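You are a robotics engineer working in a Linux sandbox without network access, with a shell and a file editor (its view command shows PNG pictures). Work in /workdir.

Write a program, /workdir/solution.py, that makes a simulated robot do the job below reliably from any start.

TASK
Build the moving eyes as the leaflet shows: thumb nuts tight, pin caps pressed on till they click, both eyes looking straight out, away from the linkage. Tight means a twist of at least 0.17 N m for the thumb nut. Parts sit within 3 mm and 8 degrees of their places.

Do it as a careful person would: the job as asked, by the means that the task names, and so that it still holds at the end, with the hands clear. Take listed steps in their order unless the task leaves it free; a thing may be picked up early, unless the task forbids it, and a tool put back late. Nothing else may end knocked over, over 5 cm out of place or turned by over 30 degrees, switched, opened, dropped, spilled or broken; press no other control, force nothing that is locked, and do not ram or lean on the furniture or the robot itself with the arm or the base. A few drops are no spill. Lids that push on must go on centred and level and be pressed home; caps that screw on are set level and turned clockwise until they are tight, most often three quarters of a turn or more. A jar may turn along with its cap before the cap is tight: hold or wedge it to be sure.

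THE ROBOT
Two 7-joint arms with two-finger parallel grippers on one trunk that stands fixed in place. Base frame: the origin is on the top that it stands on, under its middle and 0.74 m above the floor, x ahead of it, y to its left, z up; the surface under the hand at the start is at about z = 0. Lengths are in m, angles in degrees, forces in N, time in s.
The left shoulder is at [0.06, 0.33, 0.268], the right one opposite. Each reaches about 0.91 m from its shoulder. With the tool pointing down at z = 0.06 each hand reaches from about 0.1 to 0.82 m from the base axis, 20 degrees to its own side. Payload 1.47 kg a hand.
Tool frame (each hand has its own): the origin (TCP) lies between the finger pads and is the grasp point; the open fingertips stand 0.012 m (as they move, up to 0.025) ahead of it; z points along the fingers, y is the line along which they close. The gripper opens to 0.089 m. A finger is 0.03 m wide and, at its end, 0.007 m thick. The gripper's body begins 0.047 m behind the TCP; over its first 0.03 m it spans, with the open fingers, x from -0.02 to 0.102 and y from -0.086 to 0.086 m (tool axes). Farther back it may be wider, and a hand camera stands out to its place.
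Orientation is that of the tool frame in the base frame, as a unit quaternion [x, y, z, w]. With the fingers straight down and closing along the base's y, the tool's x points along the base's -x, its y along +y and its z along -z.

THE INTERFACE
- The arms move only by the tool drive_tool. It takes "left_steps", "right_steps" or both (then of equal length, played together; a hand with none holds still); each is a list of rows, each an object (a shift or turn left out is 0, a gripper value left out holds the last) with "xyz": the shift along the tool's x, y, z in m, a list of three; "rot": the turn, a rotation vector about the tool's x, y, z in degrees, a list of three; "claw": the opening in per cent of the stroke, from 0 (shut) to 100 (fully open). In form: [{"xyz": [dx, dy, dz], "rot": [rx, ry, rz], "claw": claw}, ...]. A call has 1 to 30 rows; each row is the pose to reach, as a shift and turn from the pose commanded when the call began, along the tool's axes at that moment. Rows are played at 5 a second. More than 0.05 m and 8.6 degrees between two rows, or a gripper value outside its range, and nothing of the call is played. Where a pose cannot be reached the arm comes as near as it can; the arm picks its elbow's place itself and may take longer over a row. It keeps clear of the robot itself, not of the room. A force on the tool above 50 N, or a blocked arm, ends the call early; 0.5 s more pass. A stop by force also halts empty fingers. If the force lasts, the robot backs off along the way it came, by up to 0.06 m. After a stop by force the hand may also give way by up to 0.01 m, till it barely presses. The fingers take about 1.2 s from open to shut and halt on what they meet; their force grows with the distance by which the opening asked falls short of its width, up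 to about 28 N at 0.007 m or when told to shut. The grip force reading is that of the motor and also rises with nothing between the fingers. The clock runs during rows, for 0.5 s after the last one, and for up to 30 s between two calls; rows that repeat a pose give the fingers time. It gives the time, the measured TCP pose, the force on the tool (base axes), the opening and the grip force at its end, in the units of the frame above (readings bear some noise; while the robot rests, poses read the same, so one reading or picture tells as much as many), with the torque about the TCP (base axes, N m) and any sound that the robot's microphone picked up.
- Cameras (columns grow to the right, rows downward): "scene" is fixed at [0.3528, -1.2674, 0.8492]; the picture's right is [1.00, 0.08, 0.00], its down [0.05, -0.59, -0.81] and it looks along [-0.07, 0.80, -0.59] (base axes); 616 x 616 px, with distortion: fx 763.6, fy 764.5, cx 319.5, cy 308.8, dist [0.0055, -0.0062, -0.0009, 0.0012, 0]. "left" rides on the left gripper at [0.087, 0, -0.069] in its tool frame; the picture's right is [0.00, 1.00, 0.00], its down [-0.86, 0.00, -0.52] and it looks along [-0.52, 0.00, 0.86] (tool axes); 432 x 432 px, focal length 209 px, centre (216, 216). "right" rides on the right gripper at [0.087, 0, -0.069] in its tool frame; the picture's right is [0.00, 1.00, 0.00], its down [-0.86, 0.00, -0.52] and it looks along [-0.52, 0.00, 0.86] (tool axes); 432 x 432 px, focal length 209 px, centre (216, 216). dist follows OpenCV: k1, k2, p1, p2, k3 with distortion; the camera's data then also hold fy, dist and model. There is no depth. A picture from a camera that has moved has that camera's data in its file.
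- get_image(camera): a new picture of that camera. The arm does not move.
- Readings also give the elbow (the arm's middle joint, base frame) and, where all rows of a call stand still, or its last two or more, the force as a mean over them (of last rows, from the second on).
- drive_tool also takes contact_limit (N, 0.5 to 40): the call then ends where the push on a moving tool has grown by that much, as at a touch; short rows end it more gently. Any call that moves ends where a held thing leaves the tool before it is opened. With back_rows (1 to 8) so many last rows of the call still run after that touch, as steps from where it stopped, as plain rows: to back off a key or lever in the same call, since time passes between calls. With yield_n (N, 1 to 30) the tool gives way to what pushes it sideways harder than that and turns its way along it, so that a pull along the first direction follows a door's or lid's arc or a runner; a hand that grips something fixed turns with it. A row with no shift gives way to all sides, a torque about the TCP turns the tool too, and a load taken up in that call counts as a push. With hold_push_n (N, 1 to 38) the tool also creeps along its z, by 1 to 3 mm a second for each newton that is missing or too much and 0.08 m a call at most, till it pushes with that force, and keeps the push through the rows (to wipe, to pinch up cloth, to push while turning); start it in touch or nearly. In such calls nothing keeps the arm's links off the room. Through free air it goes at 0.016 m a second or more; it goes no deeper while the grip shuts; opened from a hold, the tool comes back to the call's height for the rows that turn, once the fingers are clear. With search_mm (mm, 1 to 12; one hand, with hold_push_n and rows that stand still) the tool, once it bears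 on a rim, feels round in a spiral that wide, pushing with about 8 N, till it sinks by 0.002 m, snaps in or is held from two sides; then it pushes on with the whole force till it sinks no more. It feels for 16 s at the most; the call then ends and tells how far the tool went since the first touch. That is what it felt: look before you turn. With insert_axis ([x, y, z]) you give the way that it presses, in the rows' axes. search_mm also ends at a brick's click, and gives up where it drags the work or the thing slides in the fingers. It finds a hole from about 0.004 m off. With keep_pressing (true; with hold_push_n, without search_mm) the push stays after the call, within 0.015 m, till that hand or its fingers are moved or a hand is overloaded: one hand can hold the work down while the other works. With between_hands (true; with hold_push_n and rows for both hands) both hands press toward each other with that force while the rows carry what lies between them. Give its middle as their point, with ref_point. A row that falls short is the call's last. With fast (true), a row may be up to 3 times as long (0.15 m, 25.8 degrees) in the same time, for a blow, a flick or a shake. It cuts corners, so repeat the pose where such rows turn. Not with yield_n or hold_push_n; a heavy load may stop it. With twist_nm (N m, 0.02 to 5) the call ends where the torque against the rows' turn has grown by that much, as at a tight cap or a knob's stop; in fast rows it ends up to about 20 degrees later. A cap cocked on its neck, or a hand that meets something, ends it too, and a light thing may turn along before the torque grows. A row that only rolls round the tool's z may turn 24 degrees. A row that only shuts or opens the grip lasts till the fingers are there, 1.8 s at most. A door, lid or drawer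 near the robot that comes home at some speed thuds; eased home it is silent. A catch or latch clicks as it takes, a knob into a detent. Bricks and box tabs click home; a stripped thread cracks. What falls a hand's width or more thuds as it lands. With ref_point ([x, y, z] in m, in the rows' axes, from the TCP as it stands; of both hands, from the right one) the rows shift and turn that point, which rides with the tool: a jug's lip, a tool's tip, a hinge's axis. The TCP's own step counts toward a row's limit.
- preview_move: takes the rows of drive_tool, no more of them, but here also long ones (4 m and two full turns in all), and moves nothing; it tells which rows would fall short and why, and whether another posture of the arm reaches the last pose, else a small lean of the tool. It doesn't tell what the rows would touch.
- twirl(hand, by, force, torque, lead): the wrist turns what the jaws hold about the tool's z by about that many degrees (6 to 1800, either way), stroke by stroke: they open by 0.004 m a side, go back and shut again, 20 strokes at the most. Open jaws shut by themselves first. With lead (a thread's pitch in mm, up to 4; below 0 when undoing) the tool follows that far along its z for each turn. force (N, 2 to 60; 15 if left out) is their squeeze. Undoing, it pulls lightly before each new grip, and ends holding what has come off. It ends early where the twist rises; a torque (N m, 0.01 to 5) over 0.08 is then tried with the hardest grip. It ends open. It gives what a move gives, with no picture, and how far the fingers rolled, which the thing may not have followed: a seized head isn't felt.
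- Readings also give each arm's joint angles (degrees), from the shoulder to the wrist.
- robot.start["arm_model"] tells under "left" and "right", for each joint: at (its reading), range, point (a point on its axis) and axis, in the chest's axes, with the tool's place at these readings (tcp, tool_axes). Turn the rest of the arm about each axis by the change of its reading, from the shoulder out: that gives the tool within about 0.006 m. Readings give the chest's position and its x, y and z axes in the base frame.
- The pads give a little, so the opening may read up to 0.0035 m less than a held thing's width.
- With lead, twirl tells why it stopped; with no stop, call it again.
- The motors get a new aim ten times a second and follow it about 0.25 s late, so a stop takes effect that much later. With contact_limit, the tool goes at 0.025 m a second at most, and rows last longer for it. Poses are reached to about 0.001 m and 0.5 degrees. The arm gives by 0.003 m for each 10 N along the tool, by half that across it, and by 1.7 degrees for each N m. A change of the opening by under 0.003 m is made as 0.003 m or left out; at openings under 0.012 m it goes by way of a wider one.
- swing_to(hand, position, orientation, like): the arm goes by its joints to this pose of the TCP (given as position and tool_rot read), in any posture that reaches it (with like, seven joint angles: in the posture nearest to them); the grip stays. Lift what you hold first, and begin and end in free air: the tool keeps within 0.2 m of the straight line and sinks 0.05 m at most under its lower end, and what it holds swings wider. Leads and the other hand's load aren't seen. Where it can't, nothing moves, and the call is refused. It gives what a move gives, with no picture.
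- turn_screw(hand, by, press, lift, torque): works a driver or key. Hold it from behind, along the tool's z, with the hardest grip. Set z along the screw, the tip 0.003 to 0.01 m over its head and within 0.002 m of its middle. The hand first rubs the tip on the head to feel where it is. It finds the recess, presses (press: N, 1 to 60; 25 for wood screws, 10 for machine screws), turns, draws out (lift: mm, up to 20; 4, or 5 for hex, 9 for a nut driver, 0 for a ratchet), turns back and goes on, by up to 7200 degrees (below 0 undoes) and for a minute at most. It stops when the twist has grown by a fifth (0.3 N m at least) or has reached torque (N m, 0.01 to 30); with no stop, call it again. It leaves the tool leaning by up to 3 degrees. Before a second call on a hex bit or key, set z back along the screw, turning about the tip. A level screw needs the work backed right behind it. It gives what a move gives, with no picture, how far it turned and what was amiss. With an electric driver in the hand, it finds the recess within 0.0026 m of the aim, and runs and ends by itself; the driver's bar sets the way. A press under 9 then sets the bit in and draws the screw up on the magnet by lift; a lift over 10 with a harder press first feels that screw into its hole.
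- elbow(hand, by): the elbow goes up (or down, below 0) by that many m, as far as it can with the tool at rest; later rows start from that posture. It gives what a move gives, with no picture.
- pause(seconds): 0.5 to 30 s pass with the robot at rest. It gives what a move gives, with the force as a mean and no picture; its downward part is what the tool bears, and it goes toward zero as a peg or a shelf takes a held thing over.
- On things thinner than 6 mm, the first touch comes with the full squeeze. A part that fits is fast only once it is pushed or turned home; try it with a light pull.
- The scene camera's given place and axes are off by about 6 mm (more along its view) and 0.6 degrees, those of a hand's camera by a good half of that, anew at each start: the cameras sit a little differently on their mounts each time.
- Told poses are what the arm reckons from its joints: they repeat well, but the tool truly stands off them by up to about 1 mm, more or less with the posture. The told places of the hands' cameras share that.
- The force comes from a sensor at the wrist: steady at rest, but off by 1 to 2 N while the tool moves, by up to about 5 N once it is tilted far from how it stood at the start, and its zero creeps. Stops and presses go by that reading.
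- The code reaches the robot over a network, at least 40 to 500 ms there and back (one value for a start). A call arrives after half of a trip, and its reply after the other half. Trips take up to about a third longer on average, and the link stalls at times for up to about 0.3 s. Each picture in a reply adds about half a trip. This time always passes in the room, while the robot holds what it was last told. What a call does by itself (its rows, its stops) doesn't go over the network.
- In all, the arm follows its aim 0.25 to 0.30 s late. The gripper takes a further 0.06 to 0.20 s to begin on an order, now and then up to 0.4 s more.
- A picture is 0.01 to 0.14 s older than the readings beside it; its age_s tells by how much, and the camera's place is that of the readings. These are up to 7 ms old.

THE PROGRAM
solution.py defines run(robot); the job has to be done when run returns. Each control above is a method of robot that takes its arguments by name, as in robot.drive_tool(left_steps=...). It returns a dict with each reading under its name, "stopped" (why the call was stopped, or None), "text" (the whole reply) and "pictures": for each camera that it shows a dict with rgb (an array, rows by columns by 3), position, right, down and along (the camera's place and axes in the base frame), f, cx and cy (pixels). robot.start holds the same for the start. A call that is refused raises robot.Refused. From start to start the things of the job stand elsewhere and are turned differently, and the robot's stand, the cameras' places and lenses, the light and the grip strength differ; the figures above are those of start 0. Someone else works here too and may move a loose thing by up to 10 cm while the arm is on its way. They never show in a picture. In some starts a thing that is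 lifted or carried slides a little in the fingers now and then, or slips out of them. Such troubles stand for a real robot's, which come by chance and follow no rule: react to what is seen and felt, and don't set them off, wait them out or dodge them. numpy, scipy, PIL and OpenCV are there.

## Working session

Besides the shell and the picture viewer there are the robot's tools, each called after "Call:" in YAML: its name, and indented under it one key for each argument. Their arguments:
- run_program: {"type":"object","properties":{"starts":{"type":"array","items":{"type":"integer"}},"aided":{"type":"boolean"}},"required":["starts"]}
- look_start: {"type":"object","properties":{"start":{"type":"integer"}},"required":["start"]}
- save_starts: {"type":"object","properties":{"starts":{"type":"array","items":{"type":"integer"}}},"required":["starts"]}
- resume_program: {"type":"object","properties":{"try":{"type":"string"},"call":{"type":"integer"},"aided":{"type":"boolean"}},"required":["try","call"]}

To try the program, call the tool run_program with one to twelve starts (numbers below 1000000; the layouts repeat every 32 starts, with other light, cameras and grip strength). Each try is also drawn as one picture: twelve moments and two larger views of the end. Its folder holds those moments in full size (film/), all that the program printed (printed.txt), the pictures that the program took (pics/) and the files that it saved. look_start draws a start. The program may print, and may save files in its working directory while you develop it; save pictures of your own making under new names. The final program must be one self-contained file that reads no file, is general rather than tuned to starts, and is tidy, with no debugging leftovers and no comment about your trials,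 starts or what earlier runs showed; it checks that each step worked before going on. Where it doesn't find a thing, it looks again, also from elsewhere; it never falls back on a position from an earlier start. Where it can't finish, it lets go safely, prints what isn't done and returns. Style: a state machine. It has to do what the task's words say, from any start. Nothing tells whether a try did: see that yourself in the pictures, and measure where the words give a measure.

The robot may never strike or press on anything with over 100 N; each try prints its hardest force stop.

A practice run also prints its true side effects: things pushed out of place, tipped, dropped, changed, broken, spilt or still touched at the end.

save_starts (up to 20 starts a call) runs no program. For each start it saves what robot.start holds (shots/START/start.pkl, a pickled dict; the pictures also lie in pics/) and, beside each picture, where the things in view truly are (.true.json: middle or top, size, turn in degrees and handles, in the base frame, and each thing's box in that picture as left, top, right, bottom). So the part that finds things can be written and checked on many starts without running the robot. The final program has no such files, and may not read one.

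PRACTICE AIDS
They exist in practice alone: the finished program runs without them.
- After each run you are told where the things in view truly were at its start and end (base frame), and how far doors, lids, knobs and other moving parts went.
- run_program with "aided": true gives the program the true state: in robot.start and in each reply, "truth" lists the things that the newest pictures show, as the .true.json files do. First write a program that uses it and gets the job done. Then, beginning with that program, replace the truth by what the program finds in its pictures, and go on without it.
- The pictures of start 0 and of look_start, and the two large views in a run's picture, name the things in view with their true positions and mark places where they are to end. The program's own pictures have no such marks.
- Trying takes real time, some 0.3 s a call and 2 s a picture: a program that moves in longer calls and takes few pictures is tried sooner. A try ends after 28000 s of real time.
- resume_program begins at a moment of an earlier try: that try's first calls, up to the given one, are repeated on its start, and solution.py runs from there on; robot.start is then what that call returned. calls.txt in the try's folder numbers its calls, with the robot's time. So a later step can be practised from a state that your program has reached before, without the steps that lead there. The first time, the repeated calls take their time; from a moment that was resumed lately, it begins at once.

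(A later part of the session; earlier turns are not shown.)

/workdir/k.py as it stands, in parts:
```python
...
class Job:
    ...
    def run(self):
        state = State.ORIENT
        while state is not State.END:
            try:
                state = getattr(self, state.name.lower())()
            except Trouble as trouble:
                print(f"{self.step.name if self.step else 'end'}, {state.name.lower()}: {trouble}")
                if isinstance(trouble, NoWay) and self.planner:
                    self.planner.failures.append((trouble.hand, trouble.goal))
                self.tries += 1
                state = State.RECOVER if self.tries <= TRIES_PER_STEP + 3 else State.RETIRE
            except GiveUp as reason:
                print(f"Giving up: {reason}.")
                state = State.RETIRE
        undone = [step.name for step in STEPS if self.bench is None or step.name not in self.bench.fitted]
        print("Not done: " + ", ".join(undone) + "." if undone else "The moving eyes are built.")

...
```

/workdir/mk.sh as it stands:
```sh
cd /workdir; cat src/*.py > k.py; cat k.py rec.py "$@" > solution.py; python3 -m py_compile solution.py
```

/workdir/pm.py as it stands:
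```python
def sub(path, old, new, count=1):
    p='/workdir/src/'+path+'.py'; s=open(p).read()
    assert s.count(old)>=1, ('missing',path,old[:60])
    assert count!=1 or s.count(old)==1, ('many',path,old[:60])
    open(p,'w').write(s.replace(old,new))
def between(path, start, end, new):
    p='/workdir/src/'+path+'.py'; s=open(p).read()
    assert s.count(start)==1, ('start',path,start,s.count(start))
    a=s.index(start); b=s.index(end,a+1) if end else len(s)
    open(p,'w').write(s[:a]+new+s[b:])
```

```bash
cd /workdir; sed -n 330,711p src/m_job.py
```

```text
        distance, angle = self.sight(view, seen, 0.5)
        if distance > 0.012 or angle > 12 or self.planner.at_table(move) < min(0.3, 0.5 * move.score):
            self.tries += 0.5
            return State.CHOOSE
        return State.GRASP

    def grasp(self):
        """Goes down around the part, shuts the fingers and lifts it."""
        move, kind = self.move, self.move.part.kind
        self.rig.line(self.hand, backed(move.pick, (kind.height + 0.012) / -move.pick[2, 2]))
        self.close_in(move.pick)
        if self.sight(self.rig.look(self.hand), move.part, 0.4)[0] > 2.5 * MM:
            self.close_in(move.pick)
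        self.bench.loose.remove(move.part)
        self.squeeze()
        in_hand = inverse(self.tool) @ move.part.pose @ flat(move.hold * MM) @ turned(z=move.skew) @ flat(-move.hold * MM)
        if not kind.round:
            in_hand[:3, :3] = inverse(move.grasp)[:3, :3]
        in_hand[1, 3] = 0.0
        self.hold(in_hand)
        self.insertions = self.presses = self.rig.clicks = 0
        self.back_off(APPROACH)
        return State.CARRY if move.spot is None else State.SET_DOWN

    def set_down(self):
        """Leaves the part on a free spot of the table."""
        move, goal = self.move, self.move.spot @ inverse(self.in_hand)
        self.travel(self.hand, raised(goal, 0.04), goal)
        self.lower(raised(goal, -2 * MM), 4, 2 * MM)
        self.let_go(move.spot[:3, 3])
        if isinstance(move, Move):
            self.missing = None
            self.bench.note(Part(move.part.kind, move.spot, 0.6, 0.3))
        clear = backed(self.tool, 0.025)
        self.rig.follow(self.hand, [clear, *between(clear, raised(clear, 0.05))])
        self.look_round(self.hand)
        self.tries += 1
        return State.CHOOSE

    # ------------------------------------------------------------ fitting it

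    def measure(self):
        """Takes a picture and measures the held part, the plate and the parts that bear the place."""
        self.check_held()
        view, kind = self.rig.look(self.hand), self.move.part.kind
        guess, spin = self.tool @ self.in_hand, 0.01 if kind.like is ANY_TURN else 2 if kind.round else 0.6
        fits = [fit([view], kind.shape, guess, spread(1.2, 0.6, 0.5, 0.3, 0.3, spin), frame=self.tool)]
        for x, z in SLIDES:
            slid = self.tool @ flat(x * MM, 0, z * MM) @ self.in_hand
            T, support = fit([view], kind.shape, slid, spread(2, 0.6, 2, 0.3, 3, spin), frame=self.tool)
            if T[2, 3] < guess[2, 3] + 1.5 * MM:
                fits.append((T, support / (1.12 if self.insertions else 1.4)))
        T, support = max(fits, key=lambda result: result[1])
        if support > 0.3:
            self.hold(inverse(self.tool) @ T)
        if not self.bench.follow_plate([view], self.held()):
            raise Trouble("the plate is not where it was")
        for name in {name for name, _, _ in self.step.points} - {"plate"}:
            self.bench.follow_part(name, [view], self.held())

    def carry(self):
        """Takes the part over the plate, a little aside so that the camera sees its place."""
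        goal = self.seated_tool()
        lift = max(self.bench.top() + 0.016 - self.seat()[2, 3], (self.step.kind.entry + 16) * MM)
        beside = [raised(goal, lift) @ flat(y=side * 0.026) for side in (1, -1, 0)]
        comforts = [self.planner.comfort(self.hand, T, self.rig.width(self.hand), [], 1.0e-3) for T in beside]
        self.travel(self.hand, beside[int(np.argmax(np.minimum(comforts, [0.5, 0.5, 0.1])))],
                    *self.planner.work(self.hand, goal, self.step.kind))
        self.measure()
        return State.CARRY if apart(self.seated_tool(), goal)[0] > 0.015 else State.AIM

    def aim(self):
        """Brings the part just over its pins and lines it up with them."""
        hover = raised(self.seated_tool(), (self.step.kind.entry + 4) * MM)
        over = raised(hover, self.tool[2, 3] - hover[2, 3])
        self.rig.follow(self.hand, between(self.tool, over, 0.02) + between(over, hover, 0.02))
        self.measure()
        self.rig.line(self.hand, raised(self.seated_tool(), (self.step.kind.entry + 2) * MM))
        return State.INSERT

    def probe(self):
        """Tries a long part lightly at places round the aim until it goes in; returns the pose to go down to, or None.

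        A part that touches early has slid down in the fingers, along the line of sight, where the camera tells it least.
        """
        entry = self.step.kind.entry * MM
        for x, y, yaw in PROBES:
            goal = flat(*carry(flat(yaw=yaw_of(self.tool)), (x * MM, y * MM, 0))) @ self.seated_tool(yaw)
            over, inside = raised(goal, entry + 2 * MM), raised(goal, entry - 3.5 * MM)
            if not self.lower(inside, 3, 0.45 * MM, via=[raised(self.tool, max(0.0, over[2, 3] - self.tool[2, 3])), over]):
                return goal
            early = self.tool[2, 3] - goal[2, 3] - entry
            if early > 1.8 * MM:
                sight = self.in_hand[:3, 3] - self.rig.mounts[self.hand][:3, 3]
                self.hold(pose(sight * early / -(self.tool[2, :3] @ sight)) @ self.in_hand)
                break
        return None

    def insert(self):
        """Lowers the part; where it bears on a rim, feels for the hole."""
        kind = self.step.kind
        goal = raised(self.seated_tool(), kind.proud * MM) if kind.round else self.probe()
        if goal is not None:
            self.lower(raised(goal, -3 * MM), 5, 1.5 * MM)
            if kind is NUT or (kind.round and self.tool[2, 3] - goal[2, 3] > 2 * MM):
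                self.rig.drive(self.hand, [{}] * 5, hold_push_n=8 if kind is NUT else 12, search_mm=3, insert_axis=(-self.tool[2, :3]).tolist())
            elif self.tool[2, 3] - goal[2, 3] > 2 * MM:
                self.lower(raised(goal, -3 * MM), 10, MM)
            if self.tool[2, 3] - goal[2, 3] < (0.4 if kind is NUT else 2.2) * MM:
                self.nut_gap = NUT.proud
                return State.RUN_DOWN if kind is NUT else State.RELEASE
        self.insertions += 1
        self.rise(self.seated_tool()[2, 3] + (kind.entry + 12) * MM - self.tool[2, 3])
        if self.insertions >= 3:
            raise Trouble(f"the {kind.name} does not go down")
        return State.CARRY

    def stroke_length(self):
        return self.planner.stroke(self.hand, self.tool, self.rig.joints(self.hand))[1]

    def stroke(self, degrees):
        """Turns the nut between the fingers by one stroke and rolls the open hand back; tells whether it is tight."""
        start = self.tool
        stopped = self.rig.call("twirl", hand=self.hand, by=degrees, lead=THREAD_PITCH, torque=TIGHT)["stopped"] or ""
        if stopped and "torque asked" not in stopped:
            raise Trouble(f"the nut does not turn as it should: {stopped}")
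        back = wrap(yaw_of(self.tool) - yaw_of(start) + 90) - 90
        count = max(1, math.ceil(abs(back) / 22))
        self.rig.drive(self.hand, [{"rot": [0, 0, back * k / count]} for k in range(1, count + 1)])
        return bool(stopped)

    def run_down(self):
        """Turns the nut down until it nearly touches the strap, which would tip under a single tight nut.

        The gap is reckoned from the turns, as long as the pictures roughly agree.
        """
        self.hold(None)
        self.missing = Hunt(self.bench, NUT, self.tool[:3, 3])
        length = self.stroke_length()
        for _ in range(40):
            degrees = min(length, 360 * (self.nut_gap - 0.4) / THREAD_PITCH)
            if self.nut_gap < 0.7 or self.stroke(degrees):
                return State.RELEASE
            self.nut_gap -= THREAD_PITCH * degrees / 360
            view = self.rig.look(self.hand)
            self.bench.follow_plate([view])
            T, support = fit([view], NUT.shape, raised(self.seat(), self.nut_gap * MM), spread(0.5, 0.5, 3, 0.3, 0.3, 0.01))
            if support < 0.3:
                raise Trouble("the nut is not on its stud")
            seen = (T[2, 3] - self.seat()[2, 3]) / MM
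            self.nut_gap = np.clip(self.nut_gap, seen - 2.2, seen + 1.2)
        raise Trouble("the nut does not go down its stud")

    def release(self):
        """Opens the fingers and lifts them off the part."""
        kind = self.step.kind
        self.let_go(self.tool[:3, 3])
        self.rise(0.016 if kind is CAP else 0.05)
        return State.PRESS if kind is CAP else State.VERIFY

    def press(self):
        """Presses the cap with the shut fingertips, keeping them over the pin, until it clicks."""
        if self.rig.clicks:
            self.rise(0.04)
            return State.VERIFY
        if self.presses or self.move.lean:
            self.go_over(self.step)
        goal = fingertips_on(raised(self.seat(), CAP.height)[:3, 3], yaw_of(self.tool) + 180, self.move.lean)
        self.rig.line(self.hand, raised(goal, 0.012))
        self.rig.grip(self.hand, 0.0)
        idle = self.rig.force(self.hand)
        self.lower(raised(goal, -2 * MM), 4)
        anchor, pushed = self.tool[:3, 3], np.zeros(3)
        while not self.rig.clicks and (self.rig.force(self.hand) - idle)[2] < MOST_PRESS - 5 and pushed[2] > -0.026:
            step = (anchor - self.tool[:3, 3]) * [1, 1, 0] - 1.5 * MM * UP
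            pushed += step
            if self.rig.drive(self.hand, [{"xyz": (step @ self.tool[:3, :3]).tolist()}])["stopped"]:
                break
        depth = self.tool[2, 3] - goal[2, 3]
        self.rig.drive(self.hand, [{"xyz": (k * -pushed / 3 @ self.tool[:3, :3]).tolist()} for k in (1, 2, 3)])
        self.rise(0.04)
        self.presses += 1
        if self.rig.clicks or (self.presses > 2 and abs(depth) < 1.5 * MM):
            return State.VERIFY
        self.planner.failures.append((self.hand, self.move.pick))
        if abs(depth) > 4 * MM or self.presses > 2:
            raise Trouble("the cap did not click")
        return State.PRESS

    def verify(self):
        """Looks whether the part sits in its place."""
        step, view = self.step, self.rig.look(self.hand)
        if not self.bench.follow_plate([view]):
            raise Trouble("the plate is not where it was")
        T = self.bench.seen_in_place(step, [view], 0.3 if step.kind is CAP else 0.48)
        if T is None:
            raise Trouble(f"the {step.kind.name} is not seen in its place")
        return self.accept(T)

    def accept(self, T):
        """Enters the part of the step as fitted, at the pose at which it was seen."""
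        step, T = self.step, inverse(self.bench.plate) @ T
        self.bench.fitted[step.name] = Part(step.kind, flat(*T[:2, 3], step.z * MM, yaw_of(T)))
        self.missing, self.tries, self.looks = None, 0, 0
        self.doubtful |= self.step is None
        self.planner.failures.clear()
        print(f"The {step.name} is in its place.")
        return State.CHOOSE

    def go_over(self, step):
        """Brings an open hand over a nut or cap that is on its pin; returns the tool's pose for gripping it in its place."""
        part = Part(step.kind, self.bench.plate @ self.bench.seat(step))
        moves = []
        for leans in LEANS[:2]:
            for move in itertools.starmap(Move, itertools.product([0.0], [part], HANDS, [0], range(0, 360, 30), leans)):
                way = np.dot(apart(self.rig.tool(move.hand), move.pick), (0.3, 0.001))
                moves.append(dataclasses.replace(move, score=self.planner.at_seat(move, part.pose) * (1 - way)))
            self.move = max(moves, key=lambda move: move.score)
            if self.move.score > 0.02:
                break
        self.travel(self.hand, raised(self.move.pick, 0.035), *self.planner.work(self.hand, self.move.pick, step.kind))
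        self.rig.grip(self.hand, self.move.opening)
        if not self.bench.follow_plate([self.rig.look(self.hand)]):
            raise Trouble("the plate is not to be seen")
        goal = self.bench.plate @ self.bench.seat(step) @ self.move.grasp
        if apart(goal, self.move.pick)[0] > 0.01:
            raise Trouble("the plate is not where it was")
        return goal

    def tighten(self):
        """Takes hold of a nut that has been run down and turns it until it is tight."""
        name = self.slack_nuts[-1]
        goal = self.go_over(next(step for step in STEPS if step.name == name))
        self.rig.line(self.hand, raised(goal, 0.02))
        self.close_in(raised(goal, 0.5 * MM))
        length = self.stroke_length()
        if not any(self.stroke(length) for _ in range(1800 // length)):
            raise Trouble(f"the {name} does not get tight")
        self.rise(0.035)
        self.slack_nuts.remove(name)
        print(f"The {name} is tight.")
        return State.CHOOSE

    # ------------------------------------------------------------ troubles and the end

    def recover(self):
        """Gets the hand clear after a trouble and takes stock."""
        if self.bench is None:
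            raise GiveUp("the arms do not move")
        if self.uncalibrated:
            return State.FIND_PLATE if self.bench.plate is None else State.CALIBRATE
        if self.move is None:
            return State.CHOOSE
        self.doubtful |= bool(self.bench.fitted) and (self.in_hand is not None or self.missing is not None)
        if self.holding():
            with contextlib.suppress(NoWay):
                self.rise(max(0.0, self.bench.top() + 0.016 - (self.tool @ self.in_hand)[2, 3]))
            spots = [*self.planner.free_spots([self.hand], self.tool[:3, 3]), self.move.part.pose[:3, 3]]
            moves = [self.planner.set_down(dataclasses.replace(self.move, score=1.0), spot, yaw)
                     for spot in spots for yaw in range(0, 360, 45)]
            self.move = max(moves, key=lambda move: move.score)
            if self.move.score <= 0:
                raise GiveUp("there is no free spot on the table")
            return State.SET_DOWN
        if self.in_hand is not None:
            self.let_go(self.tool[:3, 3])
            self.scout.doubt(self.tool[:3, 3], 0.15)
        if self.tool[2, 3] < 0.11:
            with contextlib.suppress(NoWay):
                self.back_off(min(0.13 - self.tool[2, 3], APPROACH))
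        self.look_round(self.hand)
        return State.CHOOSE

    def hunt(self):
        """Examines one place after another for a missing part, and looks farther afield when none is left."""
        hunt, seat = self.missing, self.bench.plate @ self.bench.seat(self.step)
        point = hunt.next_place()
        if point is not None and len(views := self.look_at(point)) > 1:
            hunt.examine(views, point)
            if np.linalg.norm(seat[:2, 3] - point[:2]) < 0.06:
                T = self.bench.seen_in_place(self.step, views, 0.52, hunt.kind.proud)
                hunt.found = hunt.found if T is None else Part(hunt.kind, T, 1.0)
        if not hunt.sure():
            if hunt.hopeless() or (point is None and not self.explore()):
                self.missing = None
            return State.CHOOSE
        part, seat = hunt.found, self.bench.plate @ self.bench.seat(self.step)
        self.bench.clear(part)
        if tilt_of(part.pose) < 10 and abs(part.pose[2, 3]) < 4 * MM:
            self.bench.note(Part(part.kind, flat(*part.pose[:2, 3], 0, yaw_of(part.pose)), part.merit, 0.25))
            self.missing = None
            return State.CHOOSE
        if apart(part.pose, seat)[0] > (part.kind.proud + 2) * MM or max(tilt_of(part.pose), abs(part.kind.askew(part.pose, seat))) > 6:
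            return State.RESCUE
        return State.RESUME if part.kind.proud else self.accept(part.pose)

    def rescue(self):
        """Takes a part that has fallen over or onto the plate, to stand it up on the table."""
        part = self.missing.found
        if self.tries < TRIES_PER_STEP / 2 and overhung(part, self.bench.assembly()) and plan_drag(self.planner, part):
            return State.DRAG
        move = plan_rescue(self.planner, part)
        if move is None:
            return State.DRAG
        self.move, self.missing = move, Hunt(self.bench, part.kind, part.pose[:3, 3])
        self.reach_for(move)
        self.rig.line(self.hand, backed(move.pick, 0.04))
        self.close_in(move.pick)
        self.squeeze()
        self.hold(inverse(self.tool) @ part.pose)
        if self.lower(raised(backed(self.tool, 0.01), 0.03), 12, 2 * MM):
            self.let_go(part.pose[:3, 3])
            self.planner.failures.append((self.hand, move.pick))
            raise Trouble(f"the fallen {part.kind.name} is caught")
        return State.SET_DOWN

    def drag(self):
        """Draws a fallen part out of a nook in which the fingers have no room beside it."""
        part = self.missing.found
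        self.missing, self.doubtful = Hunt(self.bench, part.kind, part.pose[:3, 3]), bool(self.bench.fitted)
        self.tries += 2
        drag = plan_drag(self.planner, part)
        if drag is None:
            raise Trouble(f"the fallen {part.kind.name} is out of reach")
        self.move = drag
        self.travel(self.hand, raised(drag.first, APPROACH), drag.first, drag.last)
        self.rig.grip(self.hand, 0.0)
        self.rig.line(self.hand, raised(drag.first, 0.015))
        self.planner.failures.append((self.hand, drag.first))
        if self.lower(raised(drag.first, -8 * MM), 3, MM):
            pressing = raised(self.tool, -2 * MM)
            self.lower(raised(drag.last, pressing[2, 3] - drag.last[2, 3]), 20, via=[pressing])
        self.rise(APPROACH)
        return State.CHOOSE

    def resume(self):
        """Goes back to a nut or cap that is on its pin but may not be home."""
        height = self.missing.found.pose[2, 3] - self.step.z * MM
        self.missing = Hunt(self.bench, self.step.kind, self.missing.found.pose[:3, 3])
        if self.step.kind is CAP:
            self.presses, self.rig.clicks = max(self.presses, 1), 0
            return State.PRESS
        goal = self.go_over(self.step)
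        self.nut_gap = np.clip(self.nut_gap, height / MM - 1.5, height / MM + 1.2)
        self.rig.line(self.hand, raised(goal, 0.02))
        self.close_in(raised(goal, max(height, 0.5 * MM)))
        return State.RUN_DOWN

    def inspect(self):
        """Looks the assembly over from several sides; a part that is not in its place counts as missing."""
        centre = self.bench.plate[:3, 3]
        views = self.look_at(centre + UP * 0.03)
        if not views or not self.bench.follow_plate(views):
            self.scout.doubt(centre, 0.2)
            self.tries += 3
            return State.FIND_PLATE
        self.doubtful = False
        for step in self.bench.uncovered():
            if self.doubts[step] < 2 and self.bench.seen_in_place(step, views, 0.4) is None:
                print(f"The {step.name} is no longer seen in its place.")
                self.doubts[step] += 1
                self.missing = Hunt(self.bench, step.kind, (self.bench.plate @ self.bench.fitted.pop(step.name).pose)[:3, 3])
                self.doubtful = True
                break
        return State.CHOOSE

    def retire(self):
        """Lets go of what is still held, on whatever lies under it, and lifts the hands clear of the work."""
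        if self.in_hand is not None:
            with contextlib.suppress(Trouble):
                self.lower(raised(self.tool, -self.tool[2, 3]), 4)
            with contextlib.suppress(Trouble):
                self.let_go(self.tool[:3, 3])
                self.back_off(APPROACH)
        for hand in HANDS if self.bench else ():
            with contextlib.suppress(Trouble):
                self.mover.park(hand)
        return State.END


def run(robot):
    Job(robot).run()
```

```bash
cd /workdir; cat > /tmp/ed.py <<'E'
from pm import *
sub('m_job', "            except Trouble as trouble:\n", "            except (Trouble, ArithmeticError, ValueError) as trouble:\n")
E
PYTHONPATH=. python3 /tmp/ed.py; sh mk.sh; cat rec.py; mkdir -p tmp/src_041; cp src/*.py tmp/src_041/; df -h . | tail -1; du -sh runs
```

```text
# ---- development recorder
import pickle as _pickle, time as _time, traceback as _tb
LOG=[]; TAG=['']; EXTRA={}; EVENTS=[]; JOB=[None]
np.set_printoptions(precision=4,suppress=True,linewidth=200)
_view_of=Rig.view_of
def _rec_view(self,hand,picture):
    v=_view_of(self,hand,picture); j=JOB[0]
    LOG.append(dict(tag=TAG[0],hand=hand,pic=dict(picture),tool=v.tool,mount=v.mount,width=v.width,robot=v.robot,t=self.state['t'],truth=getattr(self.robot,'truth',None),n=getattr(self.robot,'n',0),before=_snap(j)))
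    v.index=len(LOG)-1
    return v
Rig.view_of=_rec_view
def _snap(j):
    if j is None or j.bench is None: return None
    b=j.bench; m=j.move
    return dict(plate=b.plate,fitted={k:p.pose.copy() for k,p in b.fitted.items()},loose=[(p.kind.name,p.pose.copy(),p.merit,p.range) for p in b.loose],in_hand=j.in_hand,missing=j.missing and (j.missing.kind.name,j.missing.origin,list(j.missing.examined),j.missing.found and (j.missing.found.pose,j.missing.found.merit)),step=j.step and j.step.name,
        move=m and dict(kind=m.part.kind.name,pose=m.part.pose.copy(),hand=m.hand,**{a:getattr(m,a,None) for a in ('hold','turn','lean','seat_turn','pick','spot')},score=m.score),
        room=[(s.corners[:,0].min(),s.corners[:,0].max()) for s,_ in b.room[:-2]],mounts=dict(j.rig.mounts),tools={h:j.rig.tool(h) for h in HANDS})
class Proxy:
    def __init__(s,r):
        s._r=r; s.start=r.start; s.Refused=r.Refused; s.truth=r.start.get('truth'); s.n=0; s.calls=[]
    def __getattr__(s,name):
        f=getattr(s._r,name)
        def g(**k):
            o=f(**k); s.n+=1
            if o.get('truth'): s.truth=o['truth']
            s.calls.append((s.n,name,k,{a:b for a,b in o.items() if a!='pictures'},TAG[0]))
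            return o
        return g
def _wrap(name):
    f=getattr(Job,name)
    def g(self):
        TAG[0]=f"{STEPS.index(self.step) if self.step else 17}:{name}"; t0=_time.time(); c0=_time.process_time(); n0=self.rig.robot.n; out=None
        try:
            out=f(self); return out
        except Exception as e:
            out=repr(e); raise
        finally: EVENTS.append(dict(tag=TAG[0],out=str(out),n0=n0,n=self.rig.robot.n,real=_time.time()-t0,cpu=_time.process_time()-c0,t=self.rig.state['t'],views=len(LOG),snap=_snap(self)))
    setattr(Job,name,g)
for _s in State:
    if _s.name!='END': _wrap(_s.name.lower())
_print=print; PRINTS=[]
def print(*a):
    t=' '.join(map(str,a)); PRINTS.append((TAG[0],t))
    if not t.endswith('is in its place.') or ',' in t: _print(t[:150])
def run(robot):
    p=Proxy(robot); t0=_time.time()
    try:
        JOB[0]=Job(p); JOB[0].run()
    finally:
        j=JOB[0]
        if j and j.bench: EXTRA.update(floor=j.bench.floor,tints=j.bench.tints,clear=np.packbits(j.bench.relief.clear),bare=j.bench.relief.bare,gaps=j.bench.gaps)
        _pickle.dump(dict(views=LOG,calls=p.calls,events=EVENTS,prints=PRINTS,start={k:v for k,v in p.start.items() if k!='pictures'},extra=EXTRA),open('log.pkl','wb'))
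        _print(f'real {_time.time()-t0:.0f}s robot {j.rig.state["t"]:.0f}s calls {p.n} pics {len(LOG)}')
/dev/vda        252G   11G   72G  13% /
8.1G	runs
```

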